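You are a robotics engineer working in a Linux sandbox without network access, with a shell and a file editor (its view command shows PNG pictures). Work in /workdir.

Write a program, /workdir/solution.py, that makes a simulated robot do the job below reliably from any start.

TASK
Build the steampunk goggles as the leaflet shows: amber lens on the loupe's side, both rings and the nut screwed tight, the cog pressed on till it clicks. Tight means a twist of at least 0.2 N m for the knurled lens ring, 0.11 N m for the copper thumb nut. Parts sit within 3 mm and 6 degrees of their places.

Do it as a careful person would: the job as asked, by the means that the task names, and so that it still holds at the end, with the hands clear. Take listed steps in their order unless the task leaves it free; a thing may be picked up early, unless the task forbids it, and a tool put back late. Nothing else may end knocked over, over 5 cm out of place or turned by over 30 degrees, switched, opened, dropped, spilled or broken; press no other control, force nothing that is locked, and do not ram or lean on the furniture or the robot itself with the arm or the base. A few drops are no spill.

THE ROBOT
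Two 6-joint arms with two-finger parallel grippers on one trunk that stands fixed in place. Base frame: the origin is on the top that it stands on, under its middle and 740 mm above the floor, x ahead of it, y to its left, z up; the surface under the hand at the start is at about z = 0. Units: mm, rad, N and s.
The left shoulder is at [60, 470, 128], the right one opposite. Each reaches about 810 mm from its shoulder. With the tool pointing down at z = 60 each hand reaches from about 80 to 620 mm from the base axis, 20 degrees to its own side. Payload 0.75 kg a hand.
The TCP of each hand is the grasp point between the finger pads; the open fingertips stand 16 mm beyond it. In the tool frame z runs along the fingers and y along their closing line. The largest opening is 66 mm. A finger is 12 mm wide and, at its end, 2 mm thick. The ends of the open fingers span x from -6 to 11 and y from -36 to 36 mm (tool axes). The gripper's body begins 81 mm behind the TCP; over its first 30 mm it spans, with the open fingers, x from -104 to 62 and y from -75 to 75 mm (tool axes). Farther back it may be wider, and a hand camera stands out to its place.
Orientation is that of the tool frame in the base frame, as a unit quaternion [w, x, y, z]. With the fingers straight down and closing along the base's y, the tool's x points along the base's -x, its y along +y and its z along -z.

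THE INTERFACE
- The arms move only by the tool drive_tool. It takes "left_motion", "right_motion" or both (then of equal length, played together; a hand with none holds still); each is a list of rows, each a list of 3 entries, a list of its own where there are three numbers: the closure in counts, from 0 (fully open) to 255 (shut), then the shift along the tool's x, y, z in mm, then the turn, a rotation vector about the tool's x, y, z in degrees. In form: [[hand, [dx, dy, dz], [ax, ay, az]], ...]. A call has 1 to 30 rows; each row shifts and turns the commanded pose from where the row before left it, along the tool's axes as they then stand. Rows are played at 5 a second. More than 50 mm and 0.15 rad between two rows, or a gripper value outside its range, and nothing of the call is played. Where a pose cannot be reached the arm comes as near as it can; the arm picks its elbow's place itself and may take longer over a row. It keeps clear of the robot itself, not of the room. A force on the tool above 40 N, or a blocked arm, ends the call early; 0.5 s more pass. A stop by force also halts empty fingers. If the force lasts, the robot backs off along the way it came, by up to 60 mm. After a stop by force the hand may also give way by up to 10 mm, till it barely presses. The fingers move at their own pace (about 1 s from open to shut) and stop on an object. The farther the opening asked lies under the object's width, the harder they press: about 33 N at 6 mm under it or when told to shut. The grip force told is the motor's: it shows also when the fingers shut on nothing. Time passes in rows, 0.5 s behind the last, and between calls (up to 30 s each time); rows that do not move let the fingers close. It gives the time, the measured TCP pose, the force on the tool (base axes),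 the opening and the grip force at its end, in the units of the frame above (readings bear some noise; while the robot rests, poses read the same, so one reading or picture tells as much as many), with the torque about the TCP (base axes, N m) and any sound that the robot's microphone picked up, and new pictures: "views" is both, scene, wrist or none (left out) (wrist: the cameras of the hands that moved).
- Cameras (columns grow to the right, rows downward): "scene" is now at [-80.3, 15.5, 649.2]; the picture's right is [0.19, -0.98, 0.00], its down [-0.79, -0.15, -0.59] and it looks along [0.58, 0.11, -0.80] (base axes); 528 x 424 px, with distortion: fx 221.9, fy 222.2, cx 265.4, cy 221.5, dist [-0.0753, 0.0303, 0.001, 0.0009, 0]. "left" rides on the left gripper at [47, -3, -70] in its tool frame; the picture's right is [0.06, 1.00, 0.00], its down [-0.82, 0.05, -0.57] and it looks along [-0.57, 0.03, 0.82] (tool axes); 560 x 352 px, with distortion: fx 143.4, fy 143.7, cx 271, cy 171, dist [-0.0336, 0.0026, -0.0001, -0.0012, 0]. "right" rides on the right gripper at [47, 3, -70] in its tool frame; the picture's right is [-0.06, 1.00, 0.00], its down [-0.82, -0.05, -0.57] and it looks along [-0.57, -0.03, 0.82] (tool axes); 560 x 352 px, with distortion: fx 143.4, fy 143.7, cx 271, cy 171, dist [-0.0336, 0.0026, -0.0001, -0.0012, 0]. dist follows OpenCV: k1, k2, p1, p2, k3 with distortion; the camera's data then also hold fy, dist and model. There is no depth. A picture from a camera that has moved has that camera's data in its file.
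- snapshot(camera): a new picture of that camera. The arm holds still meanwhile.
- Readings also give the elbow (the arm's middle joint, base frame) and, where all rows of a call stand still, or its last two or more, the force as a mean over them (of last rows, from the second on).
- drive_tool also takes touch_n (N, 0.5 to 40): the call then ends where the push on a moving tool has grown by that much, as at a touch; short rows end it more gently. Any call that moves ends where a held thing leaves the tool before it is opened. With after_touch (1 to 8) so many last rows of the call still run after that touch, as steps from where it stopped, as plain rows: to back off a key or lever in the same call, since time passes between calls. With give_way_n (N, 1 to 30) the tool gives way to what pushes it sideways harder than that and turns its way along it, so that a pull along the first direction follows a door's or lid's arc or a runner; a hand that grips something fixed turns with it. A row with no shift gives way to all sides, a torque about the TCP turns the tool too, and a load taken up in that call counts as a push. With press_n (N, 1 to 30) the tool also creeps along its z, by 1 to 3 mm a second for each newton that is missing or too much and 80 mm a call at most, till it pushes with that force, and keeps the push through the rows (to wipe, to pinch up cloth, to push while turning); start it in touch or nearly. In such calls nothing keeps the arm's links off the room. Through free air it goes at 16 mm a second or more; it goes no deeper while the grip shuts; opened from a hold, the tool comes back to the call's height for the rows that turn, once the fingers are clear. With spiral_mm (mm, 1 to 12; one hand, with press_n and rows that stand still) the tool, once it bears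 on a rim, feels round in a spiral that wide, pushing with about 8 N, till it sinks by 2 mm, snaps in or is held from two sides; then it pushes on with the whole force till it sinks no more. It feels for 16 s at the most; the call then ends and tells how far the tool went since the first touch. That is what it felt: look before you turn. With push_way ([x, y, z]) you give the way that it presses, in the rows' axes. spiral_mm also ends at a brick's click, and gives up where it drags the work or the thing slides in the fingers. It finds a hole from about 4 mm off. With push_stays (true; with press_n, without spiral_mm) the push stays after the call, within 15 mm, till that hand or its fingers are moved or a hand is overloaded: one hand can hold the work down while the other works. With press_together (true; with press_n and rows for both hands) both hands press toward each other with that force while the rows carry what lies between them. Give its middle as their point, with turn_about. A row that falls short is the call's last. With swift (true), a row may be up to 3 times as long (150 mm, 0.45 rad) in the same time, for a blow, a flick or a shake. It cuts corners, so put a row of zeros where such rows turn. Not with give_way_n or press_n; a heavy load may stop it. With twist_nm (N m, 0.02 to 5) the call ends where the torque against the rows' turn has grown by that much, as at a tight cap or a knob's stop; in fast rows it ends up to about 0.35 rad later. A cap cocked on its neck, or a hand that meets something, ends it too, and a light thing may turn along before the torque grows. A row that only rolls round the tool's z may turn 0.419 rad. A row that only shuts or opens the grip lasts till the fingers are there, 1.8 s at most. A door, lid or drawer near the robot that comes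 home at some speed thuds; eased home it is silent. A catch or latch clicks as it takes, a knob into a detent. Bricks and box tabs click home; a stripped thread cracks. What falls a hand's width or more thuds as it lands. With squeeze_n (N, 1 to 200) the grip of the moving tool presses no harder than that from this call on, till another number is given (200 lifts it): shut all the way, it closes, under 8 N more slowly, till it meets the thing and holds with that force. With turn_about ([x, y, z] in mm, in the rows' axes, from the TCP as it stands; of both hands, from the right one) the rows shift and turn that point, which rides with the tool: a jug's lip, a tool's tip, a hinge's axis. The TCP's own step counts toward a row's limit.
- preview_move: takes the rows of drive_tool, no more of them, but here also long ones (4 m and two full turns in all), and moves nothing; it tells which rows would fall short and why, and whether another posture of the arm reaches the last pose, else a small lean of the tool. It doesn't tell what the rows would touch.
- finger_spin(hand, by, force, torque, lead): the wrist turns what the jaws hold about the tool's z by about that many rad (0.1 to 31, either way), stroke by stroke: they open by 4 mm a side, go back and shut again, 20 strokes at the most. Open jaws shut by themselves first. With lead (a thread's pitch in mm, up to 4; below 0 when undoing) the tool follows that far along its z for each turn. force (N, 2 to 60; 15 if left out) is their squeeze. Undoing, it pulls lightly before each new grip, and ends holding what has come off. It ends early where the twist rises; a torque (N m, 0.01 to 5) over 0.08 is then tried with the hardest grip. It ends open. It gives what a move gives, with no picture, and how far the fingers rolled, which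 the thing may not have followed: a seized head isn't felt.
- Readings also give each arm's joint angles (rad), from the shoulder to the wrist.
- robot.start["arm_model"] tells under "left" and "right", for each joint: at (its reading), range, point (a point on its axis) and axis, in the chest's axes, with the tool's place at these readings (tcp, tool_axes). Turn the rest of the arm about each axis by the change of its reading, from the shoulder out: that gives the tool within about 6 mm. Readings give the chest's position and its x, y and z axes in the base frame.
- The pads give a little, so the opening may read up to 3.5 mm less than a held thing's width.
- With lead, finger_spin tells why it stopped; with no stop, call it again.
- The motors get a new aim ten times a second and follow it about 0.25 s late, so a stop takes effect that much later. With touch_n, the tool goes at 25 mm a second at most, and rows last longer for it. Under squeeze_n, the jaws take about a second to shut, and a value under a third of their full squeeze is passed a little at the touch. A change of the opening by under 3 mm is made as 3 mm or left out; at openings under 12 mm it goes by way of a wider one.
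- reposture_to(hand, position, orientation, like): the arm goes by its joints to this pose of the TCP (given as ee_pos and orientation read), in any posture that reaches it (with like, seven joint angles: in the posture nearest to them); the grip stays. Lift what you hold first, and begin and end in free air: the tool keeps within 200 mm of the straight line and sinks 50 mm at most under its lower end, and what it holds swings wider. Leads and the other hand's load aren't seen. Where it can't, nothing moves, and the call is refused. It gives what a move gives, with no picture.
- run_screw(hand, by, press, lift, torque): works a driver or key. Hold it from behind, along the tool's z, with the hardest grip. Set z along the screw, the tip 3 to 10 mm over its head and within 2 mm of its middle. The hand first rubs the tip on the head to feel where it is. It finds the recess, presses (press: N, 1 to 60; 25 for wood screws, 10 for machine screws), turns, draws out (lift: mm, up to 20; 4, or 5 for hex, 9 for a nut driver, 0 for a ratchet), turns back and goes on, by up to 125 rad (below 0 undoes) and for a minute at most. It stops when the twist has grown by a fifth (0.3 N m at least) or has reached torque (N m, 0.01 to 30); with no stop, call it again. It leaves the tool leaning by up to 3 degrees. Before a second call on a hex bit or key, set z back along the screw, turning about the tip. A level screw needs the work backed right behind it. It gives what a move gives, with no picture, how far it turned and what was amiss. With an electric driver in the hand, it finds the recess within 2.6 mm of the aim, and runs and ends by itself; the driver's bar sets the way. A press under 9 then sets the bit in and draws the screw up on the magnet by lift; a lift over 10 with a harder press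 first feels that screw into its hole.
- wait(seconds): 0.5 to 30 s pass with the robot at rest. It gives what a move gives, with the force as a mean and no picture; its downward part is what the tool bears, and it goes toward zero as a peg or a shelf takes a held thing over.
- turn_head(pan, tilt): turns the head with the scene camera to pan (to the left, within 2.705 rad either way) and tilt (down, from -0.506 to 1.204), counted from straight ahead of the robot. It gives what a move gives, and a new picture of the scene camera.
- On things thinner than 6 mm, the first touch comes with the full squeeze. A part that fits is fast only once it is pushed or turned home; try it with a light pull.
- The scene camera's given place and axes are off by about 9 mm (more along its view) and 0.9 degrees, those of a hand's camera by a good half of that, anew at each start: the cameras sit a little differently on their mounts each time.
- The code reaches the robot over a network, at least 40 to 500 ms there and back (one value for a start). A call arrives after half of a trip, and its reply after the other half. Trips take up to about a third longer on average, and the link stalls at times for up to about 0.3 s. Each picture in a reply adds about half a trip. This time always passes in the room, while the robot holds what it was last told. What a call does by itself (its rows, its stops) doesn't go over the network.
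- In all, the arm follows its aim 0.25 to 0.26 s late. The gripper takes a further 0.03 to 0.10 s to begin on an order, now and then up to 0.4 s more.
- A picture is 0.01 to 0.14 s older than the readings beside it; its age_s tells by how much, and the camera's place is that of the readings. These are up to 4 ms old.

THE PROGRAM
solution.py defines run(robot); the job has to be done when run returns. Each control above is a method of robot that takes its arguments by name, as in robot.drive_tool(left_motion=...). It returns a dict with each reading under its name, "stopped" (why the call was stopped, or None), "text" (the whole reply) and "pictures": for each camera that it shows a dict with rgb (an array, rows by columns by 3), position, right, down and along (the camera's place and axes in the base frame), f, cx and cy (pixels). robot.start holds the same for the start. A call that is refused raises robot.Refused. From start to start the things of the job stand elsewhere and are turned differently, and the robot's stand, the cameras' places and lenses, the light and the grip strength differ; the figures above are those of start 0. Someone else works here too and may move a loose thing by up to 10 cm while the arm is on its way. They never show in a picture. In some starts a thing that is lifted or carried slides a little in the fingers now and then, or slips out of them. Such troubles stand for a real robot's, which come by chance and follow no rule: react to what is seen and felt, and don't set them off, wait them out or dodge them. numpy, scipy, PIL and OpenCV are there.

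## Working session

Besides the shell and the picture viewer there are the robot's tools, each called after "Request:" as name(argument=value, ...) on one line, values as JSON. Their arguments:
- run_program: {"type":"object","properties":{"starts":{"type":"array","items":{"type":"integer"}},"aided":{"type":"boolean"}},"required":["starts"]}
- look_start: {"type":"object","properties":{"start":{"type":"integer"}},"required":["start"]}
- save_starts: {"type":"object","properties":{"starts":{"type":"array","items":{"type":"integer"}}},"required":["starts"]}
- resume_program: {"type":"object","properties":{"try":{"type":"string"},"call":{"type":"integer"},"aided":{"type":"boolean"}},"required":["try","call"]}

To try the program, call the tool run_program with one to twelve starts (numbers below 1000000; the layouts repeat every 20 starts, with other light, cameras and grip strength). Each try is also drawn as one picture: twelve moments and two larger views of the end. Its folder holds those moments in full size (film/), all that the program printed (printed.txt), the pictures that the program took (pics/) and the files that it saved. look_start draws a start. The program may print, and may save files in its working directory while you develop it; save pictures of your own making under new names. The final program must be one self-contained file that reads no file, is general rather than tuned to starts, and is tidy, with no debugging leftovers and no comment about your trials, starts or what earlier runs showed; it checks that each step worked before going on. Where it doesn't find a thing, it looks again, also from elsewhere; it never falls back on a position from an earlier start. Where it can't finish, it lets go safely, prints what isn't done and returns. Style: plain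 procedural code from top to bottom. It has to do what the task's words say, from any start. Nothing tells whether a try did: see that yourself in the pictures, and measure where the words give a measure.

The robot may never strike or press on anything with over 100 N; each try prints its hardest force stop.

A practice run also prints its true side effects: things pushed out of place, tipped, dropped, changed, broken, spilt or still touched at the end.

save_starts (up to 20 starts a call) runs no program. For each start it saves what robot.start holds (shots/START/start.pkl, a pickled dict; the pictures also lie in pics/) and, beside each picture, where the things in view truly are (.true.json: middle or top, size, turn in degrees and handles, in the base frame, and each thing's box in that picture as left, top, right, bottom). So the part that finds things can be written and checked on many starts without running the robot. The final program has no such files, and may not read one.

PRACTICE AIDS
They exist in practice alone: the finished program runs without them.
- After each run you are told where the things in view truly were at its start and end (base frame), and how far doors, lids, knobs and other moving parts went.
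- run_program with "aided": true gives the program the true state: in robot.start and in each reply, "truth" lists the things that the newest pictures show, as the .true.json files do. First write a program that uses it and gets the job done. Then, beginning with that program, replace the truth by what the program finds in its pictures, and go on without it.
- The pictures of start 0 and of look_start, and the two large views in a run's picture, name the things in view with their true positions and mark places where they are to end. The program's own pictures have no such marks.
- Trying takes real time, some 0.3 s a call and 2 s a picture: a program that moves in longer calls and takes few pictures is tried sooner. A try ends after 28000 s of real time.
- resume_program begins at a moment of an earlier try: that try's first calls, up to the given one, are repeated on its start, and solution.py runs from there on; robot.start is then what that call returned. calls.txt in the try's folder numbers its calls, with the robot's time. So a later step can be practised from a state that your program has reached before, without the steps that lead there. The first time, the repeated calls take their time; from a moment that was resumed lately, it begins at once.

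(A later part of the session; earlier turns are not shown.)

```bash
cd /workdir; cat src/f_room.py; cat dev/dbg.py
```

```text
# ---------------------------------------------------------------- room for the hand, and the choice of a grasp

PINS = ((70, -180), (70, -240), (0, -190))  # on the board
LEAFLET_HALF, LEAFLET_DEPTH, LEAFLET_TOP = 210.0, 96.0, 265.0
BEST_SITE = (230.0, 22.0)  # where both arms reach the frame most easily
TOPPLED = 0.9  # a part that is tilted more has to be stood up
DRAG = 35.0  # how far a part is drawn that cannot be taken where it lies
BITE = 3.5  # how far the fingertips reach past the point where they hold a part
BODY = np.array([(x, y, z) for x, y, near in ((-104, 0, -90), (-104, 25, -90), (-104, -25, -90), (62, 22, -58), (62, -22, -58),
                                              (30, 75, -81), (30, -75, -81), (-30, 75, -81), (-30, -75, -81), (0, 75, -60),
                                              (0, -75, -60), (-60, 0, -81), (62, 0, -58)) for z in (near, -125)])


def finger_points(width):
    return np.array([(x, side * (width / 2 + y), FINGERTIP - h) for side in (1, -1) for h in (0, 8, 16, 28, 42, 58)
                     for x in (-3.5 - 0.35 * h, 3, 9.5 + 0.2 * h) for y in (0, 2.5 + 0.42 * h)])


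def columns(part, T):
    """Upright cylinders (x, y, radius, top) that cover a part at T."""
    if part.kind == "frame":
        pieces = [(x, y, outer, high) for x, y, outer, _, _, high in part.shape.tubes] + [(*PEG, 1.5, PEG_TOP)]
        pieces += [(0, y, 14, 6) for y in (-110, -92, -74, 74, 92, 110)] + [(8, 0, 13, 17), (18, -75, 11, BRACKET_TOP)]
    elif part.kind == "loupe":
        pieces = [(0, 0, 6.5, 8), (13, 0, 4, 6), (24, 0, 4, 6), (LOUPE_LENGTH, 0, 15, 8)]
    else:
        outer = 11 if part.kind == "cog" else part.radius
        return np.array([[*apply(T, [0, 0, z])[:2], outer, apply(T, [0, 0, z])[2] + outer * np.sin(lean(T))]
                         for z in (0, part.height)])
    return np.array([[*apply(T, [x, y, top])[:2], radius, apply(T, [x, y, top])[2]] for x, y, radius, top in pieces])


def loose_parts():
    return [part for part in S.parts.values() if part.pose is not None and part.fitted is None]


def obstacles(*but):
    """Cylinders over the board's pins and all that lies about."""
    pins = [(*apply(S.board, [*pin, 0])[:2], 3, 21) for pin in PINS]
    return np.vstack([pins] + [columns(part, part.pose) for part in loose_parts() if not any(part is p for p in but)])


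def off_things(points, things, upward=1.0):
    """Least distance from points to upright cylinders; distances upward count so many times."""
    beside = norm(points[:, None, :2] - things[:, :2], axis=2) - things[:, 2]
    return np.maximum(beside, upward * (points[:, 2:] - things[:, 3])).min()


def off_ground(points, upward=1.0):
    beside = (abs(apply(inv(S.board), points)[:, :2]) - BOARD_HALF).max(1)
    return min(upward * points[:, 2].min(), np.maximum(beside, upward * (points[:, 2] - BOARD_TOP)).min())


def off_fixtures(points):
    """Least distance from points to the leaflet, the camera's pole and the arms' feet."""
    x, y, z = abs(apply(inv(S.leaflet), points)).T
    return min(np.maximum(y - LEAFLET_HALF, x - LEAFLET_DEPTH * (1 - z / LEAFLET_TOP)).min() - 5,
               norm(points[:, :2], axis=1).min() - 50, norm(abs(points[:, :2]) - [60, 470], axis=1).min() - 95)


def gap(these, those):
    """Least distance across between two sets of cylinders."""
    return (norm(these[:, None, :2] - those[:, :2], axis=2) - these[:, 2:3] - those[:, 2]).min()


def strain(hand, T, width, things):
    """How awkward it is to have the hand at T: 0 at best, infinite where it cannot be."""
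    q = joints_for(hand, T)
    if not allowed(q):
        return np.inf
    body, fingers = apply(T, BODY), apply(T, finger_points(width))
    room = min(off_things(fingers, things, 3.0), off_ground(fingers, 3.0), off_things(body, things + [0, 0, 14, 5]),
               off_ground(body) - 5, off_fixtures(np.vstack([body, fingers])))
    if room < 1.5:
        return np.inf
    stretch = 0.3 * max(1.5 - q[2], 0) + 3 * max(0.85 - q[2], 0) + 15 * max(q[0] - JOINT_HIGH[0] + 0.04, 0)
    return 0.03 * max(9 - room, 0) ** 2 + 2 * lean(T) + stretch + 0.1 * q[5] ** 2 + max(abs(q[3]) - 0.6, 0)


def wide(part):
    """Opening with which the fingers go round a part."""
    return min(OPEN, 2 * part.radius + 16)


def grasp(point, spin, pitch=0.0, pad=2.0):
    """Tool pose, in a part's frame, that holds it at a point."""
    return shift(*point) @ turn(z=spin) @ turn(y=pitch) @ hand_down([0, 0, FINGERTIP - BITE]) @ shift(-pad)


def tilt(T):
    return np.arccos(np.clip(T[2, 2], -1, 1))


def grasps(part, T):
    """Ways to take a part at T, each with what speaks against it. A toppled part has its y axis level."""
    if part.kind == "frame":
        taken = [p.seat[1, 3] for p in S.parts.values() if p.kind == "ring" and p.fitted is not None and not p.fast]
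        return [(grasp([0, y, part.hold], spin + skew, pitch), abs(skew) + 2 * abs(pitch))
                for y in (CUP_Y, -CUP_Y) if y not in taken
                for spin in (np.pi / 2, -np.pi / 2) for skew in (-0.3, 0, 0.3) for pitch in (-0.25, 0, 0.25)]
    if tilt(T) > TOPPLED:
        return [(grasp([0, 0, part.hold + along], spin, side * (pitch - tilt(T))), 0.3 * abs(along))
                for spin, side in ((0, 1), (np.pi, -1)) for pitch in (0, 0.3, 0.5, 0.62, 0.72) for along in (-1, 0, 1)]
    spins = np.radians(np.arange(0, 360, 15))
    if part.kind == "loupe":
        spins = spins[abs(np.cos(spins)) > 0.8]
    return [(grasp([0, 0, part.hold + 5 * abs(pitch)], spin, pitch), 2 * abs(pitch) + 6 * pitch ** 2) for spin in spins
            for pitch in (0, -0.2, 0.2, -0.4, 0.4, -0.6, 0.6)]


def route(hand, A, B, carried):
    """Poses through which the hand gets from A to B clear of the fixtures, turning on the way, first or last; or None."""
    points = np.vstack([BODY, [0, 0, FINGERTIP], carried])

    def clear(a, b):
        qa, qb = joints_for(hand, a), joints_for(hand, b)
        between = [pose(true_pose(hand, qa + t * (qb - qa))[:3, :3], a[:3, 3] + t * (b[:3, 3] - a[:3, 3]))
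                   for t in np.arange(1, 8) / 8]
        return all(allowed(joints_for(hand, T), 0.02) and off_fixtures(apply(T, points)) > 0 for T in between)
    middle = shift(*(A[:3, 3] + B[:3, 3]) / 2)
    for through in ([], [pose(A[:3, :3], B[:3, 3])], [pose(B[:3, :3], A[:3, 3])],
                    [middle @ pose(A[:3, :3]), middle @ pose(B[:3, :3])]):
        poses = [A] + through + [B]
        if all(reachable(hand, T) for T in through) and all(map(clear, poses, poses[1:])):
            return poses[1:]
    return None


def extent(part, held):
    """Points on a held part's rim, in the tool frame."""
    return apply(held, part.shape.edges[::7, :3])


def plan(part, targets):
    """The easiest way to take a part and bring it to one of the targets (pose, what speaks against it), or None."""
    things, best, lift = obstacles(part), SimpleNamespace(cost=np.inf), shift(z=45)
    ways = [(cost + strain(hand, part.pose @ hold, wide(part), things), hand, hold)
            for hand in HANDS for hold, cost in grasps(part, part.pose)]
    for cost, hand, hold in sorted(ways, key=lambda way: way[0]):
        for target, more in targets:
            if cost + more < best.cost - 0.1:
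                total = cost + more + strain(hand, target @ hold, 2 * part.radius + 6, things)
                if total < best.cost and route(hand, lift @ part.pose @ hold, lift @ target @ hold, extent(part, inv(hold))):
                    best = SimpleNamespace(cost=total, part=part, hand=hand, hold=hold, target=target, seat=None)
    return best if best.cost < np.inf else None


def spun(T, part):
    """All poses in which a part sits as at T."""
    return [T @ turn(z=spin) for spin in np.radians(np.arange(0, 360, 360 if part.kind == "loupe" else 20))]


def travel_height(a, b, offsets):
    """Height of the TCP at which points at offsets from it clear everything on the way from a to b."""
    things = obstacles(*(arm.holding for arm in S.arm.values()))
    span = (b - a)[:2]
    along = np.clip((things[:, :2] - a[:2]) @ span / max(span @ span, 1e-6), 0, 1)
    beside = norm(things[:, :2] - a[:2] - along[:, None] * span, axis=1) - things[:, 2]
    near = beside[:, None] < norm(offsets[:, :2], axis=1) + 30
    floor = (30 if norm(span) > 60 else MAT_TOP) - offsets[:, 2].min()
    return (things[:, 3:] - offsets[:, 2])[near].max(initial=floor) + 16


# ---------------------------------------------------------------- where to work, and where to put things aside

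def hands_for(part):
    """The hand on the side of a part's seat, and the other one."""
    return HANDS if part.seat[1, 3] > 0 else HANDS[::-1]


def on_strap(site, hand):
    """The easiest pose, and its strain, in which a hand leans outward with its fingertips on its end of the strap."""
    pins, ways = obstacles(*S.parts.values()), []
    for skew in (0, -0.3, 0.3, -0.55, 0.55):
        T = (site @ shift(0, SIDE[hand] * 110, 3) @ turn(z=skew) @ turn(x=-SIDE[hand] * 0.65) @ hand_down([0, 0, FINGERTIP])
             @ shift(-2.5))
        ways.append((strain(hand, shift(z=2) @ T, 0, pins) + abs(skew), T))
    return min(ways, key=lambda way: way[0])


def workplace(site):
    """The room that the frame and the hands that hold it down need at a site."""
    holds = [on_strap(site, hand) for hand in HANDS]
    return SimpleNamespace(pose=site, footprint=columns(S.frame, site), strain=sum(cost for cost, _ in holds),
                           hands=np.vstack([apply(T, np.vstack([BODY, finger_points(0)])) for _, T in holds]))


def in_the_way(part, T, place):
    own = columns(part, T)
    if gap(own, place.footprint) < max(7, 20 - part.radius):
        return True
    return part.kind not in ("lens", "ring") and off_things(place.hands, own + [0, 0, 8, 8]) < 4


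def hindrances(place):
    return [part for part in loose_parts() if part is not S.frame and in_the_way(part, part.pose, place)]


def site_strain(site, margin):
    """How awkward it is for both hands to work on the frame at a site."""
    pins, footprint = obstacles(*S.parts.values()), columns(S.frame, site)
    if gap(footprint, pins) < margin or (abs(apply(inv(S.board), footprint[:, :3])[:, :2]) > BOARD_HALF - 9 - margin).any():
        return np.inf
    place = workplace(site)
    total = place.strain + 2.0 * len(hindrances(place)) + 0.4 * np.ptp(ground(apply(site, [[20, 0, 0], [-20, 0, 0]])))
    for hand, point in (("left", (0, CUP_Y)), ("left", (0, -CUP_Y)), ("right", (0, -CUP_Y)), ("right", POST), ("right", PEG)):
        total += strain(hand, hand_down(apply(site, [*point, 50]), -SIDE[hand]), 0, pins)
    return total + (norm(site[:2, 3] - BEST_SITE) / 55) ** 2


def sites():
    return [shift(x, y, ground(np.array([x, y]))) @ turn(z=yaw)
            for x in range(215, 295, 13) for y in range(-20, 61, 16) for yaw in (-0.25, 0, 0.25)]


def spots(part, tilts):
    """Free, level places for a part at the given tilts, from which the hand on its seat's side can take it on."""
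    hand, things, found = hands_for(part)[0], obstacles(part), []
    size = 35 if part.kind == "loupe" else part.radius
    for x in range(140, 420, 30):
        for y in range(-320, 321, 40):
            rim = circle(size + 6, 0, x, y)[:, :3]
            if np.ptp(ground(rim)) > 0 or gap(np.array([[x, y, size]]), things) < 25 or off_fixtures(rim) < 10:
                continue
            onward = None
            for yaw in np.arange(8) * np.pi / 4:
                T = [rested(part, shift(x, y) @ turn(z=yaw) @ turn(y=angle) @ shift(-part.middle, 0, -part.height / 2))
                     for angle in tilts]
                if onward is None or tilts[0] > TOPPLED or part.kind == "loupe":
                    holds = [grasp([0, 0, part.hold], spin, side * max(tilts[0] - 0.62, 0))
                             for spin, side in ((0, -1), (np.pi, 1))]
                    onward = np.inf if in_the_way(part, T[0], S.place) else min(
                        strain(hand, T[0] @ hold, wide(part), things) for hold in holds)
                remote = norm(np.subtract((x, y), S.place.pose[:2, 3])) / 200 + 0.5 * (ground(rim)[0] == 0)
                found += [(target, onward + remote + 2 * abs(angle - tilts[0])) for target, angle in zip(T, tilts)]
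    return sorted((spot for spot in found if spot[1] < np.inf), key=lambda spot: spot[1])


def way_aside(part):
    """A way to a free place, at which a toppled part is stood up if that can be done at once."""
    if tilt(part.pose) <= TOPPLED:
        return plan(part, spots(part, [0]))
    return plan(part, spots(part, [0, 0.12, 0.22])) or plan(part, spots(part, [np.pi / 2, np.pi / 2 + 0.1]))


def workable(part):
    """Whether the frame lies flat where the hands reach what a part's step needs."""
    (hand, helper), things = hands_for(part), obstacles(*S.parts.values())
    flat = np.ptp(ground(columns(S.frame, S.frame.pose))) < 2
    held = not part.pitch or on_strap(S.frame.pose, helper)[0] < np.inf
    return flat and held and strain(hand, hand_down(apply(S.frame.pose @ part.seat, [0, 0, 20]), -SIDE[hand]), 0, things) < 3


def way_to_site(part):
    """Chooses the work site. Gives a way to bring the frame there, or None if it may stay."""
    S.place = workplace(S.frame.pose)
    stay = site_strain(S.frame.pose, 0) - 1.5
    if stay < 2 or (S.begun and workable(part)):
        return None
    way = plan(S.frame, sorted((site for site in ((T, site_strain(T, 7)) for T in sites()) if site[1] < stay),
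                               key=lambda site: site[1]))
    if way:
        S.place = workplace(way.target)
    elif stay == np.inf and not workable(part):
        raise Trouble("the frame cannot be brought to where both hands reach it")
    return way


def way_to_seat(part):
    """A way to the part's seat if there is an easy one, else to a place from which there will be."""
    way = None
    if tilt(part.pose) < (0.2 if part.kind == "cog" else TOPPLED):
        way = plan(part, [(S.frame.pose @ shift(z=part.rest + 0.5) @ T, 0) for T in spun(part.seat, part)])
    if way is None or way.cost > 4:
        other = way_aside(part)
        if other and (way is None or other.cost + 0.5 < way.cost):
            return other
    if way:
        way.seat = shift(z=-part.rest - 0.5) @ inv(S.frame.pose) @ way.target
    return way


def way_to_drag(part):
    """A way to draw a part toward the middle of the board with shut fingertips."""
    things, own, ways = obstacles(part), columns(part, part.pose), []
    top = apply(part.pose, [LOUPE_LENGTH if part.kind == "loupe" else 0, 0, part.height])
    for bearing in np.radians(np.arange(0, 360, 30)):
        pull = shift(DRAG * np.cos(bearing), DRAG * np.sin(bearing))
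        across, along = abs(apply(inv(S.board) @ pull, top)[:2])
        if gap(np.column_stack([apply(pull, own[:, :3])[:, :2], own[:, 2:]]), things) > 3:
            for hand, yaw, pitch in product(HANDS, np.radians(np.arange(0, 360, 30)), (0, -0.3, 0.3, -0.6, 0.6)):
                T = shift(*top + pull[:3, 3] / 7) @ turn(z=yaw) @ turn(y=pitch) @ hand_down([0, 0, FINGERTIP]) @ shift(-2.5)
                cost = strain(hand, T, 0, things) + strain(hand, pull @ T, 0, things) + (across + max(along - 200, 0)) / 5
                ways.append(SimpleNamespace(cost=cost, part=part, hand=hand, hold=None, start=T, target=pull @ T))
    return min((way for way in ways if way.cost < np.inf), key=lambda way: way.cost, default=None)


def next_way(part):
    """The next thing to move so that a part gets onto the frame or can be fastened there; None if all is ready."""
    way = way_to_site(part)
    hindering = hindrances(S.place) if way or part.fitted is not None else []
    if hindering:
        part, way = hindering[0], way_aside(hindering[0])
    elif way or part.fitted is not None:
        return way
    else:
        way = way_to_seat(part)
    neighbours = sorted((p for p in loose_parts() if p is not part and p is not S.frame),
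                        key=lambda p: gap(columns(p, p.pose), columns(part, part.pose)))
    for neighbour in neighbours[:1]:
        if way is None and gap(columns(neighbour, neighbour.pose), columns(part, part.pose)) < 40:
            way = way_aside(neighbour)
    way = way or way_to_drag(part)
    if way is None:
        raise Trouble(f"no hand can take the {part.name} where it lies")
    return way
# ---- development helpers
import pickle, time
np.set_printoptions(precision=2, suppress=True, linewidth=170)
DEG = np.array([1, 1, 1, 57.3, 57.3, 57.3])
LOG = []
DBG = open('debug.txt', 'w')
_make_view = make_view
def make_view(picture, hand=None):
    v = _make_view(picture, hand)
    v.picture = picture; v.index = len(LOG)
    LOG.append(dict(picture=picture, hand=hand, reply={k: x for k, x in S.reply.items() if k != 'pictures'}, tag=getattr(S, 'tag', ''),
                    calibration=S.arm[hand].calibration.copy() if hand else None))
    return v
def dump(**more):
    state = {k: v for k, v in vars(S).items() if k not in ('robot', 'views', 'scene', 'reply', 'random')}
    pickle.dump(dict(log=LOG, state=state, truth=S.robot.start.get('truth'), **more), open('log.pkl', 'wb'))
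def extra(r):
    return [l for l in r['text'].split('\n') if not l.startswith(('left_', 'right_', 'chest', 'head', 'clock', 'left joints', 'right joints', 'truth', 'stops so far'))]
TRUTH_NAME = {'frame':'goggle frame','amber lens':'amber goggle lens','green lens':'green goggle lens','first ring':'knurled lens ring','second ring':'knurled lens ring',
  'spacer':'black loupe spacer','loupe':'swing loupe','nut':'copper thumb nut','cog':'silver brow cog'}
def from_truth():
    tr = S.robot.start['truth']
    b = [t for t in tr if 'board' in t['name']][0]
    W = S.board @ inv(shift(*b['centre'][:2]) @ turn(z=np.radians(b['yaw'] + 90)))
    S.W = W; S.parts = new_parts(); S.frame = S.parts['frame']
    for n, p in S.parts.items():
        t = [t for t in tr if t['name'] == TRUTH_NAME[n]][-1 if n == 'second ring' else 0]
        p.pose = W @ shift(*t['centre'][:2], t['foot_top_z'][0]) @ turn(z=np.radians(t['yaw']))
        if n == 'loupe': p.pose = p.pose @ shift(-28)
        if n == 'frame': p.pose = p.pose @ turn(z=np.pi/2)
    t = [t for t in tr if 'leaflet' in t['name']][0]
    S.leaflet = W @ shift(*t['centre'][:2]) @ turn(z=np.radians(t['yaw'] + 90))
def say(*a):
    print(f"{S.reply['clock']:.0f}s", *a, file=DBG, flush=True)
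def state(h):
    r = S.reply
    return f"F{np.array(r[h+'_ft_force'])} M{np.array(r[h+'_ft_torque'])} w{r[h+'_gripper_width']} g{r[h+'_grip_force']} {extra(r)}"
def save_state():
    pickle.dump({k: v for k, v in vars(S).items() if k not in ('robot', 'views', 'scene', 'reply')}, open(f'state_{getattr(S, "tag", "")}.pkl', 'wb'))
def run(robot):
    try:
        experiment(robot)
    except Exception:
        import traceback; print(traceback.format_exc()[-1500:])
    finally:
        dump()
```

```bash
cd /workdir; cat src/g_find.py src/z_run.py
```

```text
# ---------------------------------------------------------------- finding things

CELL = 2.0
GRID = np.stack(np.meshgrid(np.arange(0, 600, CELL), np.arange(-520, 520, CELL), indexing="ij"), axis=-1)
# Tints (see tint) with their spreads.
AMBER, GREEN = ((0.42, -1.03, -0.51), (0.15, 0.25, 0.35)), ((-0.86, -0.33, -0.32), (0.3, 0.2, 0.35))
BRASS, BROWN = ((0.15, -0.6, -0.45), (0.15, 0.25, 0.55)), ((0.3, -0.15, -1.3), (0.2, 0.35, 0.45))
BLACK, COPPER = ((0.08, 0.09, -1.6), (0.2, 0.2, 0.45)), ((0.54, -0.34, -0.96), (0.13, 0.15, 0.3))
SILVER, GLASS = ((-0.07, 0.2, -0.15), (0.1, 0.1, 0.25)), ((-0.09, 0.08, -0.6), (0.1, 0.1, 0.25))
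# The parts from above, in the order of the search: tints, discs (x, y, outer and inner radius), headings to try.
LOOKS = (
    ("frame", (BROWN, BRASS), [(0, 40, 27, 19), (0, -40, 27, 19)] + [(0, y, 10, 0) for y in (-110, -92, -74, 0, 74, 92, 110)], 72),
    ("amber lens", (AMBER,), [(0, 0, 20, 0)], 1),
    ("green lens", (GREEN,), [(0, 0, 20, 0)], 1),
    ("first ring", (BRASS,), [(0, 0, 28, 18)], 1),
    ("second ring", (BRASS,), [(0, 0, 28, 18)], 1),
    ("nut", (COPPER,), [(0, 0, 10, 0)], 1),
    ("loupe", (SILVER, GLASS), [(19, 0, 15, 0), (-28, 0, 6, 0), (-15, 0, 3, 0), (-8, 0, 3, 0), (0, 0, 3, 0)], 36),
    ("spacer", (BLACK,), [(0, 0, 7, 0)], 1),
    ("cog", (SILVER,), [(0, 0, 10, 0)], 1),
)


def ground(points):
    """Height of the table, board or mat under points."""
    local = abs((points[..., :2] - S.board[:2, 3]) @ S.board[:2, :2])
    return np.where((local < MAT_HALF).all(-1), MAT_TOP, np.where((local < BOARD_HALF).all(-1), BOARD_TOP, 0.0))


def colours(view, points):
    """Colours that a picture shows at points of the base frame, and how sharply it shows them (0: not at all)."""
    local = apply(inv(view.pose), points)
    pixels, far = project(view, local), norm(local, axis=-1)
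    seen = (sample(view.clear, pixels, cv2.INTER_NEAREST) > 0) & (norm(local[..., :2], axis=-1) < 2.4 * local[..., 2])
    return sample(view.rgb, pixels), seen * (view.pose[2, 3] - points[..., 2]) / far * np.minimum(view.fx / far, 0.7) ** 2


def wood(view):
    """Colour of the board in a picture, by which its other colours are judged."""
    points = apply(S.board, [(x, y, BOARD_TOP) for x in range(-90, 91, 10) for y in range(-300, 301, 10)
                             if abs(x) > 60 or abs(y) > 135])
    rgb, weight = colours(view, points[None])
    if (weight > 0).sum() > 40:
        S.wood[view.hand] = np.percentile(rgb[weight > 0], 60, axis=0)
    return S.wood[view.hand]


def tint(rgb, board):
    """Redness, blueness and brightness against the board's, as logarithms."""
    r, g, b = np.moveaxis(np.log((rgb + 8) / (board + 8)), -1, 0)
    return np.stack([r - g, b - g, g], axis=-1)


def top_view(views):
    """The tint a little over the ground on which most pictures agree."""
    points = np.dstack([GRID, ground(GRID) + 6])
    tints, weights = zip(*((tint(rgb, wood(view)).astype(np.float16), weight.astype(np.float32))
                           for view in views for rgb, weight in [colours(view, points)]))
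    tints, weights = np.array(tints), np.array(weights)
    top = np.zeros(tints.shape[1:], np.float32)
    for channel in range(3):
        order = np.argsort(tints[..., channel], axis=0)
        total = np.cumsum(np.take_along_axis(weights, order, 0), axis=0)
        middle = np.take_along_axis(order, (total < total[-1] / 2).sum(0)[None], 0)
        top[..., channel] = np.take_along_axis(tints[..., channel], middle, 0)[0]
    return top


def likeness(top, *tints):
    """How much each cell looks like one of the tints, each given as mean and spread."""
    return np.max([np.exp(-0.5 * (((top - mean) / doubt) ** 2).sum(-1)) for mean, doubt in tints], axis=0)


def find_leaflet(top):
    """Notes where the leaflet stands, from its white foot. Gives the cells that it hides."""
    white = (top[..., 1] > 0.12) & (top[..., 2] > -0.45) & (apply(inv(S.board), np.dstack([GRID, top[..., 0]]))[..., 0] > 115)
    _, labels, sizes, _ = cv2.connectedComponentsWithStats(cv2.morphologyEx(white.astype(np.uint8), cv2.MORPH_OPEN, np.ones((3, 3))))
    if len(sizes) < 2:
        raise Trouble("the leaflet is not found")
    cells = np.argwhere(labels == 1 + sizes[1:, 4].argmax())
    points = GRID[tuple(cells.T)]

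    def foot(yaw):
        local = points @ turn(z=yaw)[:2, :2]
        return local[local[:, 0] < np.percentile(local[:, 0], 0.5) + 8]
    yaw = max(np.arange(-0.4, 0.4, 0.01), key=lambda a: len(foot(a)))
    S.leaflet = turn(z=yaw) @ shift(foot(yaw)[:, 0].min() + LEAFLET_DEPTH, np.percentile(foot(yaw)[:, 1], [1, 99]).mean())
    return cv2.fillConvexPoly(np.zeros(white.shape, np.uint8), cv2.convexHull(cells[:, ::-1].astype(np.int32)), 1) > 0


def stamp(discs, yaw):
    """Filter that answers to discs (x, y, outer radius, inner radius) which stand out from what is round them."""
    half = int((max(np.hypot(x, y) + outer for x, y, outer, _ in discs) + 12) / CELL)
    cells = CELL * np.moveaxis(np.mgrid[-half:half + 1, -half:half + 1], 0, -1) @ turn(z=yaw)[:2, :2]
    away = [norm(cells - [x, y], axis=-1) for x, y, _, _ in discs]
    inside = np.any([(d <= outer) & (d >= inner) for d, (_, _, outer, inner) in zip(away, discs)], axis=0)
    beyond = np.min([d - outer for d, (_, _, outer, _) in zip(away, discs)], axis=0)
    around = (beyond > 5) & (beyond < 12)
    return (inside / inside.sum() - around / around.sum()).astype(np.float32)


def coloured(like, discs, T):
    """How much more the discs at T have of a likeness than what is round them."""
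    return float(sample(cv2.filter2D(like.astype(np.float32), -1, stamp(discs, heading(T))),
                        (T[None, None, 1::-1, 3] - GRID[0, 0, ::-1]) / CELL)[0, 0])


def candidates(like, free, discs, yaws, count):
    """The places where a map of likeness fits the discs best."""
    like = np.where(free, like, np.median(like)).astype(np.float32)
    answers = np.array([cv2.filter2D(like, -1, stamp(discs, yaw)) for yaw in np.arange(yaws) * 2 * np.pi / yaws])
    best, found = answers.max(axis=0) * free, []
    for _ in range(count):
        cell = np.unravel_index(best.argmax(), best.shape)
        found.append(shift(*GRID[cell]) @ turn(z=answers[:, cell[0], cell[1]].argmax() * 2 * np.pi / yaws))
        best[norm(GRID - GRID[cell], axis=-1) < 25] = -1
    return found


def rested(part, T):
    """The pose T, raised or lowered till the part touches the ground."""
    points = apply(T, np.vstack([part.shape.edges[:, :3], [0, 0, 0], [0, 0, part.height]]))
    return shift(z=(ground(points) - points[:, 2]).max()) @ T


def postures(part, T):
    """The ways in which a part may lie with its middle near T: upright, over the board's edge, toppled or overturned."""
    turns = [np.eye(4)]
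    if part.kind in ("spacer", "nut", "cog"):
        turns += [turn(z=yaw) @ turn(y=np.pi / 2) for yaw in np.arange(6 if part.kind == "spacer" else 12) * np.pi / 6]
    if part.kind == "nut":
        turns += [turn(z=yaw) @ turn(y=0.76) for yaw in np.arange(12) * np.pi / 6]
    if part.kind in ("ring", "nut", "cog"):
        turns.append(turn(y=np.pi))
    local = apply(inv(S.board), T[:3, 3])
    for axis in (0, 1):
        if part.kind != "frame" and abs(abs(local[axis]) - BOARD_HALF[axis]) < max(part.radius, part.middle) + 8:
            across = T[:3, :3].T @ np.cross(UP, S.board[:3, axis] * np.sign(local[axis]))
            turns += [turn(*across * angle) for angle in (0.14, 0.26, 0.4, 0.58)]
    return [rested(part, T @ turned @ shift(-part.middle, 0, -part.height / 2)) for turned in turns]


def examine(part, T, views):
    """The pose of a part near T that the closest pictures bear out best, and how well."""
    sharpness = np.array([colours(view, T[None, None, :3, 3] + [0, 0, 15])[1][0, 0] for view in views])
    views = [views[k] for k in np.argsort(-sharpness)[:6] if sharpness[k] > 0]
    if len(views) < 2:
        return T, 0.0
    jitter = np.array([T @ twist(x) @ inv(T) for x in S.random.normal(size=(120, 6)) * [4, 4, 0, 0, 0, 0.07]])
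    trials, found = [], []
    for posture in postures(part, T):
        poses = jitter @ posture
        score = sum(evidence(view, inv(view.pose) @ poses, outline(part.shape, apply(inv(posture), view.pose[:3, 3])),
                             False, part.shape.strong) for view in views)
        trials.append((score.max(), poses[score.argmax()]))
    for _, start in sorted(trials, key=lambda trial: -trial[0])[:4]:
        T, quality = refit(part.shape, start, views, spread(1.5, 1, 0.01 if part.kind == "frame" else 0.05, 0.05), 60, 2)
        afloat = abs(rested(part, T)[2, 3] - T[2, 3])
        found.append((quality - 0.03 * np.clip(afloat - 2, 0, 4) - 0.03 * tilt(T), T))
    quality, T = max(found, key=lambda trial: trial[0])
    if part.kind == "nut" and lean(T) > 1:
        T = max((T, T @ shift(z=18.6) @ turn(y=np.pi)), key=lambda way: redness(views, apply(way, circle(3, 2)[:, :3])))
    return T, quality


def redness(views, points):
    return sum((tint(rgb, 0)[..., 0] * weight).sum() for rgb, weight in (colours(view, points[None]) for view in views))


def levelled(part, T):
    """T, made upright if it nearly is so on level ground; a toppled part is given a level y axis."""
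    if tilt(T) > TOPPLED and part.kind != "loupe":
        return shift(*T[:3, 3]) @ turn(z=np.arctan2(T[1, 2], T[0, 2])) @ turn(y=tilt(T))
    flat = rested(part, shift(*apply(T, [part.middle, 0, part.height / 2])) @ turn(z=heading(T)) @ shift(-part.middle))
    rim = apply(flat, part.shape.edges[:, :3])
    doubt = 0.25 if np.ptp(ground(rim)) == 0 else 0.07
    return flat if tilt(T) < doubt and abs(flat[2, 3] - T[2, 3]) < 2.5 else T


def find_parts(views):
    """Looks in the pictures for the leaflet, the frame and all parts that are not on it or in a hand."""
    top = top_view(views)
    free = ~find_leaflet(top) & (norm(GRID, axis=-1) > 80) & (norm(abs(GRID) - [60, 470], axis=-1) > 95)
    steep = np.sqrt(sum((slope ** 2).sum(-1) for slope in slopes(top, 0.8)))
    busy, mat = steep / (steep + 0.08), ground(GRID) == MAT_TOP
    bare = mat * likeness(top, (np.median(top[mat], axis=0), (0.08, 0.08, 0.17)))
    for name, tints, discs, yaws in LOOKS:
        part = S.parts[name]
        if part.fitted is not None or any(arm.holding is part for arm in S.arm.values()):
            continue
        last = [] if part.pose is None else [apply(part.pose, [part.middle, 0, part.height / 2])]
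        like = likeness(top, *tints) * (1 - bare)
        places = candidates(like, free, discs, yaws, 3) + candidates(like + 2 * busy * (1 - bare), free, discs, yaws, 2)
        places += [shift(*point[:2]) @ turn(z=heading(part.pose) * (yaws > 1)) for point in last]
        part.pose, best = None, 0.42
        for k, place in enumerate(places):
            if all(norm(place - other) > 4 for other in places[:k]):
                for T in [place, place @ turn(z=np.pi)][:1 + (part is S.frame)]:
                    T, quality = examine(part, T, [view for view in views if view.hand])
                    middle = T @ shift(part.middle, 0, part.height / 2)
                    merit = quality + 0.4 * coloured(like, discs, middle) + sum(0.07 * (norm(middle[:3, 3] - p) < 8) for p in last)
                    say('   ', name, T[:3, 3], round(quality, 2), round(merit - quality, 2))  # DEBUG
                    if merit > best:
                        part.pose, best = levelled(part, T), merit
        if part.pose is not None:
            for x, y, radius, _ in columns(part, part.pose):
                free &= norm(GRID - [x, y], axis=-1) > radius + 4


# ---------------------------------------------------------------- the job

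JOB = (("fit", "amber lens"), ("fit", "green lens"), ("fit", "first ring"), ("fit", "second ring"), ("screw", "second ring"),
       ("screw", "first ring"), ("fit", "spacer"), ("fit", "loupe"), ("fit", "nut"), ("screw", "nut"), ("centre", "loupe"),
       ("fit", "cog"))


def undone():
    return [(action, S.parts[name]) for action, name in JOB
            if S.parts[name].fitted is None or (action != "fit" and not S.parts[name].fast)]


def search():
    """Looks over the whole table with all cameras, each time from somewhat other places."""
    S.tag = ''  # DEBUG
    views = [scene_view()]
    for hand in HANDS:
        grip(hand, OPEN)
        views += survey(hand, SURVEY_SHIFTS[S.surveys % len(SURVEY_SHIFTS)])
        park(hand)
    S.surveys += 1
    find_parts(views)
    S.sure = True
    say('FOUND', {p.name[:3]: p.pose if p.pose is None else (*p.pose[:3, 3].round().astype(int).tolist(), int(np.degrees(tilt(p.pose)))) for p in S.parts.values() if p.fitted is None})  # DEBUG


def clear_hands():
    """Puts back what a hand still holds and takes both hands out of the way."""
    for hand in HANDS:
        arm = S.arm[hand]
        if arm.holding and opening(hand) > 2 * arm.holding.radius - 5:
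            set_down(hand, arm.holding.pose)
        elif arm.pressing:
            release_frame(hand)
        elif tool(hand)[2, 3] < 110:
            let_go(hand, opening(hand) + 8)
        arm.holding = None
    for hand in HANDS:
        park(hand)


def work():
    """Does the next thing toward the first step that is not done."""
    action, part = undone()[0]
    if S.frame.pose is None or (part.pose is None and part.fitted is None):
        raise Trouble(f"the {'frame' if S.frame.pose is None else part.name} is not found")
    way = next_way(part)
    if way:
        (drag if way.hold is None else carry)(way)
    else:
        (fasten if action == "screw" else centre)(part)


def attempt(step):
    """Runs a step; where it does not work, the table has to be looked over again."""
    try:
        step()
        return True
    except (Trouble, S.robot.Refused, np.linalg.LinAlgError) as trouble:
        print(f"Trouble: {trouble}.")
        say('TROUBLE', trouble)  # DEBUG
        S.sure, S.troubles = False, S.troubles + 1
        for arm in S.arm.values():
            arm.lead = FRICTION
        return False


def run(robot):
    begin(robot)
    S.parts = new_parts()
    S.frame, S.sure, S.begun, S.troubles = S.parts["frame"], False, False, 0
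    for _ in range(70):
        if not undone() or S.troubles > 12:
            break
        if S.sure:
            attempt(work)
        elif attempt(clear_hands):
            attempt(search)
    any(attempt(clear_hands) for _ in range(3))
    print("Not done: " + ", ".join(f"{action} the {part.name}" for action, part in undone()) if undone()
          else "The goggles are built.")
```

```bash
cd /workdir; cat src/h_handle.py
```

```text
# ---------------------------------------------------------------- taking and placing

def travel(hand, T):
    """Goes to T over whatever is in the way."""
    arm, here, other = S.arm[hand], tool(hand), HANDS[hand == "left"]
    if abs(tool(other)[1, 3]) < 400 and not S.arm[other].pressing:
        park(other)
    carried = extent(arm.holding, arm.held) if arm.holding else np.zeros((0, 3))
    points = np.vstack([carried, finger_points(opening(hand)), BODY])
    height = travel_height(here[:3, 3], T[:3, 3], np.vstack([points @ here[:3, :3].T, points @ T[:3, :3].T]))
    start, end = (shift(z=max(height - P[2, 3], 0)) @ P for P in (here, T))
    if here[2, 3] < height - 3:
        move(hand, start)
    if arm.adrift:
        anchor(hand)
    for through in route(hand, start, end, carried) or [end]:
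        move(hand, through)
    if T[2, 3] < height - 3:
        move(hand, T)


def look(hand):
    """A picture from where the empty hand is, which also keeps the arm's calibration fresh."""
    view = snapshot(hand)
    sight(view)
    return view


def aside(hand, T):
    """A pose near T from which the camera sees past the fingers, or else T."""
    things = obstacles(S.arm[hand].holding)
    for x, y in ((-38, 0), (-25, 25), (-25, -25), (0, 35), (0, -35), (25, 0)):
        if strain(hand, T @ shift(x, y), opening(hand), things) < np.inf:
            return T @ shift(x, y)
    return T


def check_held(hand):
    part = S.arm[hand].holding
    if opening(hand) < 2 * part.radius - 5:
        raise Trouble(f"the {part.name} has slipped out of the fingers")


def see_held(hand, view):
    """Measures whether the part has slid down in the fingers, and masks it in the picture.

    The shiny cog shows too little of its outline for that.
    """
    check_held(hand)
    arm = S.arm[hand]
    part, camera, pads = arm.holding, inv(mount(hand)), shift(2, 0, FINGERTIP - BITE)
    down = unit(-view.tool[2, :3] * [1, 0, 1])
    doubt = np.diag(np.square([0.6, 0.3, 0.4, 0.01, 0.08 if part is S.frame else 0.01, 0.05]))

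    def slid(length, x):
        return shift(*down * length) @ pads @ twist(x) @ inv(pads) @ arm.gripped
    best, out = 0.2, []  # DEBUGVAR
    for length in () if part.kind == "cog" else (0, 3, 4.5, 6):
        found = locate([view], part.shape, lambda x: [camera @ slid(length, x)], doubt, 60, 1)
        out.append(f"{found.quality:.2f}/{found.surprise:.0f}")  # DEBUG
        if found.surprise < 20 and found.quality * (0.75 if length else 1) > best:
            best, arm.held = found.quality * (0.75 if length else 1), slid(length, found.x)
    say(' held', part.name, untwist(inv(pads) @ arm.held @ inv(arm.gripped) @ pads) * DEG, *out)  # DEBUG
    if norm((arm.held - arm.gripped)[:3, 3]) > 2.5:
        arm.gripped = arm.held
    pixels = project(view, apply(camera @ arm.held, part.shape.edges[:, :3]))
    cover(view, cv2.convexHull(pixels.clip(-2000, 2000).astype(np.float32))[:, 0], 3)


def see_frame(hand, hidden_by_hand=False):
    """Measures the frame's pose anew, and that of a part in the hand."""
    view = snapshot(hand)
    if S.arm[hand].holding:
        see_held(hand, view)
    expected = shift(*S.frame.pose[:2, 3], ground(S.frame.pose[:3, 3])) @ turn(z=heading(S.frame.pose))
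    best, least = S.frame.pose if hidden_by_hand else None, 0.22
    for scale in (0.6, 2) if hidden_by_hand else (0.6, 2, 5):
        T, quality = refit(S.frame.shape, expected, [view], spread(1.2 * scale, 0.8, 0.005, 0.014 * scale))
        say(' frame', scale, untwist(inv(expected) @ T) * DEG, round(quality, 2))  # DEBUG
        if quality > least:
            best, least = T, quality + 0.06
        if quality > 0.48:
            break
    if best is None:
        raise Trouble("the frame is not where it was")
    S.frame.pose = best
    return view


def approach(way):
    """Brings the open hand over a part and measures its pose from there. Tells whether it lies as was thought."""
    part, hand = way.part, way.hand
    S.tag = part.name + ' take'  # DEBUG
    above = part.pose @ way.hold @ shift(z=-(part.height - part.hold + BITE + 12))
    grip(hand, wide(part))
    travel(hand, aside(hand, shift(z=10) @ above))
    views = [look(hand)]
    settle(hand, above, 2.0, 2.0, 3)
    views.append(look(hand))
    update_view(views[0])
    doubt = spread(3, 0.8, 0.02, 0.05) if tilt(part.pose) < 0.03 else spread(2.5, 2, 0.07, 0.05)
    T, quality = refit(part.shape, part.pose, views, doubt, 300, 4)
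    say(part.name, 'seen', untwist(inv(part.pose) @ T) * DEG, round(quality, 2))  # DEBUG
    if part.kind in ("spacer", "nut", "cog"):
        other, merit = examine(part, shift(*apply(T, [0, 0, part.height / 2])[:2]), views)
        if merit > max(quality + 0.05, 0.4) and abs(tilt(other) - tilt(T)) > 0.4:
            say(' POSTURE', round(np.degrees(tilt(other))), round(merit, 2))  # DEBUG
            part.pose = levelled(part, other)
            return False
    if quality < (0.24 if part is S.frame else 0.27):
        raise Trouble(f"the {part.name} is not where it was")
    part.pose = levelled(part, T) if tilt(T) > TOPPLED else T
    return True


def take(way):
    """Picks up the part under the hand."""
    part, hand, hold, arm = way.part, way.hand, way.hold, S.arm[way.hand]
    settle(hand, part.pose @ hold @ shift(z=-(part.height - part.hold + BITE + 4)), 1.0)
    settle(hand, part.pose @ hold, 1.0, 0.8)
    if norm(miss(hand, part.pose @ hold)[0]) > 3.5:
        raise Trouble(f"the fingers do not get round the {part.name}")
    gripped = inv(tool(hand)) @ part.pose
    arm.held = arm.gripped = shift(y=-apply(gripped @ hold, [2, 0, FINGERTIP - BITE])[1]) @ gripped
    grip(hand, 0)
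    say(' gripped', miss(hand, part.pose @ hold)[0], state(hand))  # DEBUG
    if not -2 < opening(hand) + 1.3 - 2 * part.radius < (6 if part is S.frame else 1.6):
        raise Trouble(f"the fingers missed the {part.name}")
    arm.holding = part
    move(hand, shift(z=16) @ tool(hand))
    see_held(hand, snapshot(hand))


def holding_at(hand, target):
    """Tool pose that brings the held part to a target."""
    return target @ inv(S.arm[hand].held)


def loosen(hand, width):
    """Takes the load off the hand and opens its fingers."""
    steer(hand, tool(hand), free=False)
    S.arm[hand].holding = None
    grip(hand, min(width, OPEN))


def let_go(hand, width):
    loosen(hand, width)
    T = tool(hand)
    settle(hand, T @ shift(z=-10), 2.0, 3.0, 2)
    move(hand, shift(z=14) @ T @ shift(z=-14))


def lift_off(hand):
    """Raises fingertips that press on something."""
    steer(hand, tool(hand), free=False)
    move(hand, shift(z=40) @ tool(hand))


def set_down(hand, target):
    """Puts the held part down on the board or the table."""
    part = S.arm[hand].holding
    S.tag = part.name + ' down'  # DEBUG
    travel(hand, shift(z=14) @ holding_at(hand, target))
    see_held(hand, snapshot(hand))
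    settle(hand, shift(z=5) @ holding_at(hand, target), 1.5, 2.0, 5)
    left = lower(hand, shift(z=-3) @ holding_at(hand, target), 2)  # DEBUGVAR
    say(' set down', round(left - 3, 1), state(hand))  # DEBUG
    check_held(hand)
    part.pose = levelled(part, tool(hand) @ S.arm[hand].held)
    let_go(hand, wide(part))
    if part is S.frame:
        see_frame(hand)


def put_on(hand, seat):
    """Lowers the held part onto its seat on the frame, feeling round it where it stays on the rim."""
    part = S.arm[hand].holding
    S.tag = part.name + ' put'  # DEBUG

    def at(height, offset=(0, 0)):
        return shift(*offset, height) @ holding_at(hand, S.frame.pose @ seat)
    clear = max(part.entry + 14, POST_TOP + 12 - seat[2, 3])
    for offset in ((0, 0), (0, 0), (1.3, 0), (-1.3, 0), (0, 1.3), (0, -1.3)):
        travel(hand, aside(hand, at(clear)))
        see_frame(hand)
        move(hand, at(clear))
        settle(hand, at(part.entry + 8), 1.5)
        see_frame(hand, hidden_by_hand=True)
        settle(hand, at(part.entry + 3, offset), 0.6, 1.0, 12)
        say(' hover', miss(hand, at(part.entry + 3, offset))[0])  # DEBUG
        left = lower(hand, at(part.rest - 1.5, offset), 4) - 1.5
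        say(' lowered', round(left, 1), miss(hand, at(part.rest, offset))[0], state(hand))  # DEBUG
        check_held(hand)
        if left < min(0.63 * (part.entry - part.rest), 6):
            return
        settle(hand, at(part.entry + 7), 1.5, 1.5, 4)
    raise Trouble(f"the {part.name} does not go onto its seat")


def press(hand):
    """Pushes the cog onto its peg, harder and harder, till it clicks."""
    T, out = tool(hand), []  # DEBUGVAR
    for push in range(7, 30, 3):
        clicked = "snap" in S.heard or "click" in S.heard
        if steer(hand, shift(z=tool(hand)[2, 3] - T[2, 3]) @ T, push, free=False) or clicked:
            break
        out.append(f"{push}:{S.reply[hand + '_ft_force'][2]}/{tool(hand)[2, 3] - T[2, 3]:.1f}" + ''.join(extra(S.reply)))  # DEBUG
    say(' press', *out)  # DEBUG
    if "snap" not in S.heard and "click" not in S.heard:
        raise Trouble("the cog does not click onto its peg")


def check_seated(hand, part):
    """Makes sure in a picture that a part has stayed where it was put on the frame."""
    view, expected = see_frame(hand), part.fitted
    T, quality = refit(part.shape, S.frame.pose @ expected, [view], spread(1.5, 1, 0.04, 0.04))
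    off = untwist(inv(S.frame.pose @ expected) @ T)
    say(' seated', part.name, off * DEG, round(quality, 2))  # DEBUG
    if quality < 0.15 or norm(off[:2]) > 4:
        mark_fitted(part, None)
        raise Trouble(f"the {part.name} has not stayed on its seat")


def carry(way):
    """Takes a part and brings it to its seat, or to a place on the way there."""
    part, hand = way.part, way.hand
    say('PLAN', part.name, hand, round(way.cost, 1), 'seat' if way.seat is not None else way.target[:3, 3], round(lean(way.target @ way.hold), 2))  # DEBUG
    if not approach(way):
        return
    take(way)
    S.begun |= part is S.frame or way.seat is not None
    if way.seat is None:
        set_down(hand, way.target)
        return
    S.heard = ""
    put_on(hand, way.seat)
    if part.kind == "cog":
        press(hand)
    mark_fitted(part, shift(z=0 if part.kind == "cog" else part.rest) @ way.seat)
    let_go(hand, 2 * part.radius + 8)
    check_seated(hand, part)


def drag(way):
    """Draws a part along under the shut fingertips."""
    hand = way.hand
    S.tag = way.part.name + ' drag'  # DEBUG
    say('DRAG', way.part.name, hand, round(way.cost, 1), way.start[:3, 3], way.target[:3, 3], round(lean(way.start), 2))  # DEBUG
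    grip(hand, 0)
    travel(hand, shift(z=20) @ way.start)
    settle(hand, shift(z=10) @ way.start, 1.5)
    snapshot(hand)  # DEBUG
    left = lower(hand, shift(z=-14) @ way.start, 3)  # DEBUGVAR
    say(' pressed', round(left - 14, 1), state(hand))  # DEBUG
    snapshot(hand)  # DEBUG
    for share in np.linspace(0.1, 1, 10):
        T = shift(*share * (way.target - way.start)[:3, 3]) @ way.start
        if steer(hand, shift(z=tool(hand)[2, 3] - T[2, 3]) @ T, 3, free=False):
            break
        say('  drag', miss(hand, T)[0], state(hand))  # DEBUG
    snapshot(hand)  # DEBUG
    lift_off(hand)
    S.sure = False


# ---------------------------------------------------------------- screwing

# Turn that runs freely for sure; step then, step after it, step once the twist rises (rad); growth of the twist that
# is tight at once, and that is tight when it is measured six times out of ten (N m).
THREADS = {"ring": (6.0, 0.8, 0.25, 0.08, 0.36, 0.22), "nut": (33.0, 1.3, 0.3, 0.1, 0.26, 0.1)}


def hold_frame(hand):
    S.tag = 'hold'  # DEBUG
    T = on_strap(S.frame.pose, hand)[1]
    grip(hand, 0)
    travel(hand, shift(z=30) @ T)
    settle(hand, shift(z=8) @ T, 1.5)
    S.arm[hand].pressing = True
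    left = lower(hand, shift(z=-5) @ T, 10)
    say('hold', round(left, 1), joints(hand), state(hand))  # DEBUG
    if left > 14:
        raise Trouble("something is in the way of holding the frame down")


def release_frame(hand):
    S.arm[hand].pressing = False
    lift_off(hand)
    park(hand)


def round_part(part, height, spin):
    """Tool pose round a part on the frame, at a height over the hold."""
    return S.frame.pose @ shift(*part.fitted[:3, 3]) @ grasp([0, 0, part.hold + height], spin, pad=0)


def grip_round(hand, part, spin):
    """Shuts the fingers on a ring or the nut on the frame."""
    settle(hand, round_part(part, 0, spin), 0.8, 0.8, 6)
    grip(hand, 0)
    say(' regrip', miss(hand, round_part(part, 0, spin))[0], state(hand))  # DEBUG
    if opening(hand) < 2 * part.radius - 7:
        mark_fitted(part, None)
    if abs(opening(hand) + 1.3 - 2 * part.radius) > 3:
        raise Trouble(f"the fingers missed the {part.name}")


def twist_to(hand, part, spin, push):
    """Turns the gripped ring or nut, bearing down on it as long as the fingers have not slid down its side."""
    T = round_part(part, 0, spin)
    sunk = T[2, 3] - tool(hand)[2, 3]
    early = steer(hand, shift(z=-sunk) @ T, push * (sunk < 1 + part.pitch), free=False)
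    if early:
        raise Trouble(f"the {hand} hand was held up on the {part.name}: {early}")


def growth(part):
    """How far each twist that was measured on a ring or the nut lies above that of its free run."""
    twists = np.array(part.twists)
    return twists - np.percentile(twists, 40) if len(twists) > 4 else np.zeros(len(twists))


def note_turn(part):
    sunk = part.rest if part.fast else min(part.turned * part.pitch / (2 * np.pi), part.rest)
    mark_fitted(part, shift(z=part.rest - sunk) @ part.seat)


def stroke(hand, part, spin, last):
    """Grips a ring or the nut and turns it clockwise till the last spin, till it is tight or till the fingers roll off."""
    free_run, long, short, careful, tight, lasting = THREADS[part.kind]
    grip_round(hand, part, spin)
    width, rolled, out = opening(hand), False, []  # DEBUGVAR
    while spin > last + 0.05 and not part.fast and not rolled:
        step = careful if (growth(part)[-2:] > 0.075).any() else long if part.turned + long <= free_run + 0.5 else short
        step = min(step, spin - last)
        spin, part.turned = spin - step, part.turned + step
        twist_to(hand, part, spin, 3)
        part.twists.append(roll_torque(hand))
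        rolled = opening(hand) < width - 1.2 or norm(miss(hand, round_part(part, 0, spin))[0][:2]) > 4
        part.slips += rolled and part.turned > free_run and growth(part)[-4:].max() > 0.075
        part.fast = growth(part)[-1] > tight or (growth(part)[-10:] > lasting).sum() >= 6 or part.slips >= 2
        out.append(f"{part.turned:.1f}:{part.twists[-1]:.2f}" + ''.join(extra(S.reply)))  # DEBUG
    say(' stroke', ' '.join(out), miss(hand, round_part(part, 0, spin))[0], 'ROLLED' if rolled else '', opening(hand))  # DEBUG
    note_turn(part)


def middle_spin(hand, part):
    """The spin round a part on the frame at which the wrist can turn equally far both ways."""
    return -SIDE[hand] * joints_for(hand, round_part(part, 0, 0))[5]


def ease(hand, part, angle):
    """Turns a ring or the nut back by an angle."""
    S.tag = part.name + ' ease'  # DEBUG
    say('EASE', part.name, angle)  # DEBUG
    spin = middle_spin(hand, part) - angle / 2
    grip(hand, wide(part))
    travel(hand, round_part(part, part.height + 6, spin))
    see_frame(hand)
    settle(hand, round_part(part, part.height, spin), 1.0, 2.0)
    grip_round(hand, part, spin)
    part.fast, part.turned, part.slips, part.eased = False, max(part.turned - angle, 0), 0, part.eased + 1
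    part.twists = [value for value, grown in zip(part.twists, growth(part)) if grown < 0.06]
    for back in np.linspace(0, angle, 7)[1:]:
        twist_to(hand, part, spin + back, 0)
        say('  back', round(back, 2), round(roll_torque(hand), 2))  # DEBUG
    note_turn(part)
    let_go(hand, 2 * part.radius + 5)


def screw(hand, part):
    """Turns a ring or the nut, stroke by stroke, till it is tight."""
    S.tag = part.name + ' screw'  # DEBUG
    middle, things = middle_spin(hand, part), obstacles()
    first = min(middle + np.arange(2.75, 1.5, -0.2),
                key=lambda spin: strain(hand, round_part(part, 0, spin), wide(part), things) - spin)
    grip(hand, wide(part))
    travel(hand, round_part(part, part.height + 6, first))
    for count in range(16):
        see_frame(hand)
        if part.kind == "ring" or count == 0:
            settle(hand, round_part(part, part.height, first), 1.0, 2.0)
        stroke(hand, part, first, middle - 2.75)
        if part.kind == "ring" or part.fast:
            let_go(hand, 2 * part.radius + 5)
        else:
            loosen(hand, wide(part))
        if part.fast:
            return
        grip(hand, wide(part))
        drive(hand, [np.r_[S.arm[hand].aim[:5], joints_for(hand, round_part(part, 0, first))[5]]])
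    raise Trouble(f"the {part.name} does not get tight")


def fasten(part):
    """Screws a ring or the nut tight while the other hand holds the frame down; backs it off once if it binds early."""
    hand, helper = hands_for(part)
    hold_frame(helper)
    screw(hand, part)
    if part.turned < THREADS[part.kind][0] and not part.eased:
        ease(hand, part, min(part.turned + 0.7, 4.5))
        screw(hand, part)
    release_frame(helper)
    check_seated(hand, part)


# ---------------------------------------------------------------- the loupe's swing

def swung(swing):
    """The loupe's pose on the frame when it is swung by an angle from over the middle of the amber lens."""
    return S.parts["loupe"].seat @ turn(z=swing - LOUPE_LEAD)


def swing_of(point):
    return np.arctan2(*apply(inv(S.frame.pose @ swung(0)), point)[1::-1])


def at_glass(height, swing, spin):
    return S.frame.pose @ swung(swing) @ grasp([LOUPE_LENGTH, 0, 6 + height], spin, pad=2.5)


def see_loupe(hand, spin):
    """How far the loupe is swung."""
    loupe = S.parts["loupe"]
    S.tag = 'loupe centre'  # DEBUG
    grip(hand, 50)
    travel(hand, at_glass(22, 0, spin))
    view = see_frame(hand)
    T, quality = refit(loupe.shape, S.frame.pose @ loupe.fitted, [view], spread(0.5, 0.8, 0.01, 0.15), 400)
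    swing = swing_of(apply(T, [LOUPE_LENGTH, 0, 0]))
    say(' loupe', round(np.degrees(swing), 1), untwist(inv(S.frame.pose @ swung(0)) @ T) * DEG, round(quality, 2))  # DEBUG
    if quality < 0.25:
        raise Trouble("the loupe is not seen over the amber lens")
    mark_fitted(loupe, swung(swing))
    return swing


def swing_loupe(hand, spin):
    """Takes the loose loupe by its glass and swings it over the amber lens."""
    swing, aim = see_loupe(hand, spin), 0.0
    grip(hand, 44)
    settle(hand, at_glass(10, swing, spin), 1.0, 2.0)
    settle(hand, at_glass(0, swing, spin), 0.8, 0.8, 6)
    grip(hand, 0)
    for _ in range(8):
        steer(hand, at_glass(0, aim, spin), free=False)
        left = swing_of(apply(tool(hand), [2.5, 0, FINGERTIP]))
        say('  swing', round(np.degrees(aim), 1), round(np.degrees(left), 1), state(hand))  # DEBUG
        if abs(left) < 0.012:
            break
        aim -= np.clip(0.7 * left, -0.03, 0.03)
    mark_fitted(S.parts["loupe"], swung(0))
    let_go(hand, 44)


def centre(loupe):
    """Checks that the clamped loupe's glass is over the amber lens; if not, eases the nut and swings it there."""
    (hand, helper), nut = hands_for(loupe), S.parts["nut"]
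    spin = min((0, np.pi), key=lambda way: strain(hand, at_glass(0, 0, way), 46, obstacles()))
    loupe.fast = abs(see_loupe(hand, spin)) < min(0.045 + 0.012 * nut.eased, 0.085)
    if not loupe.fast:
        hold_frame(helper)
        ease(hand, nut, 1.5)
        swing_loupe(hand, spin)
        screw(hand, nut)
        release_frame(helper)
```

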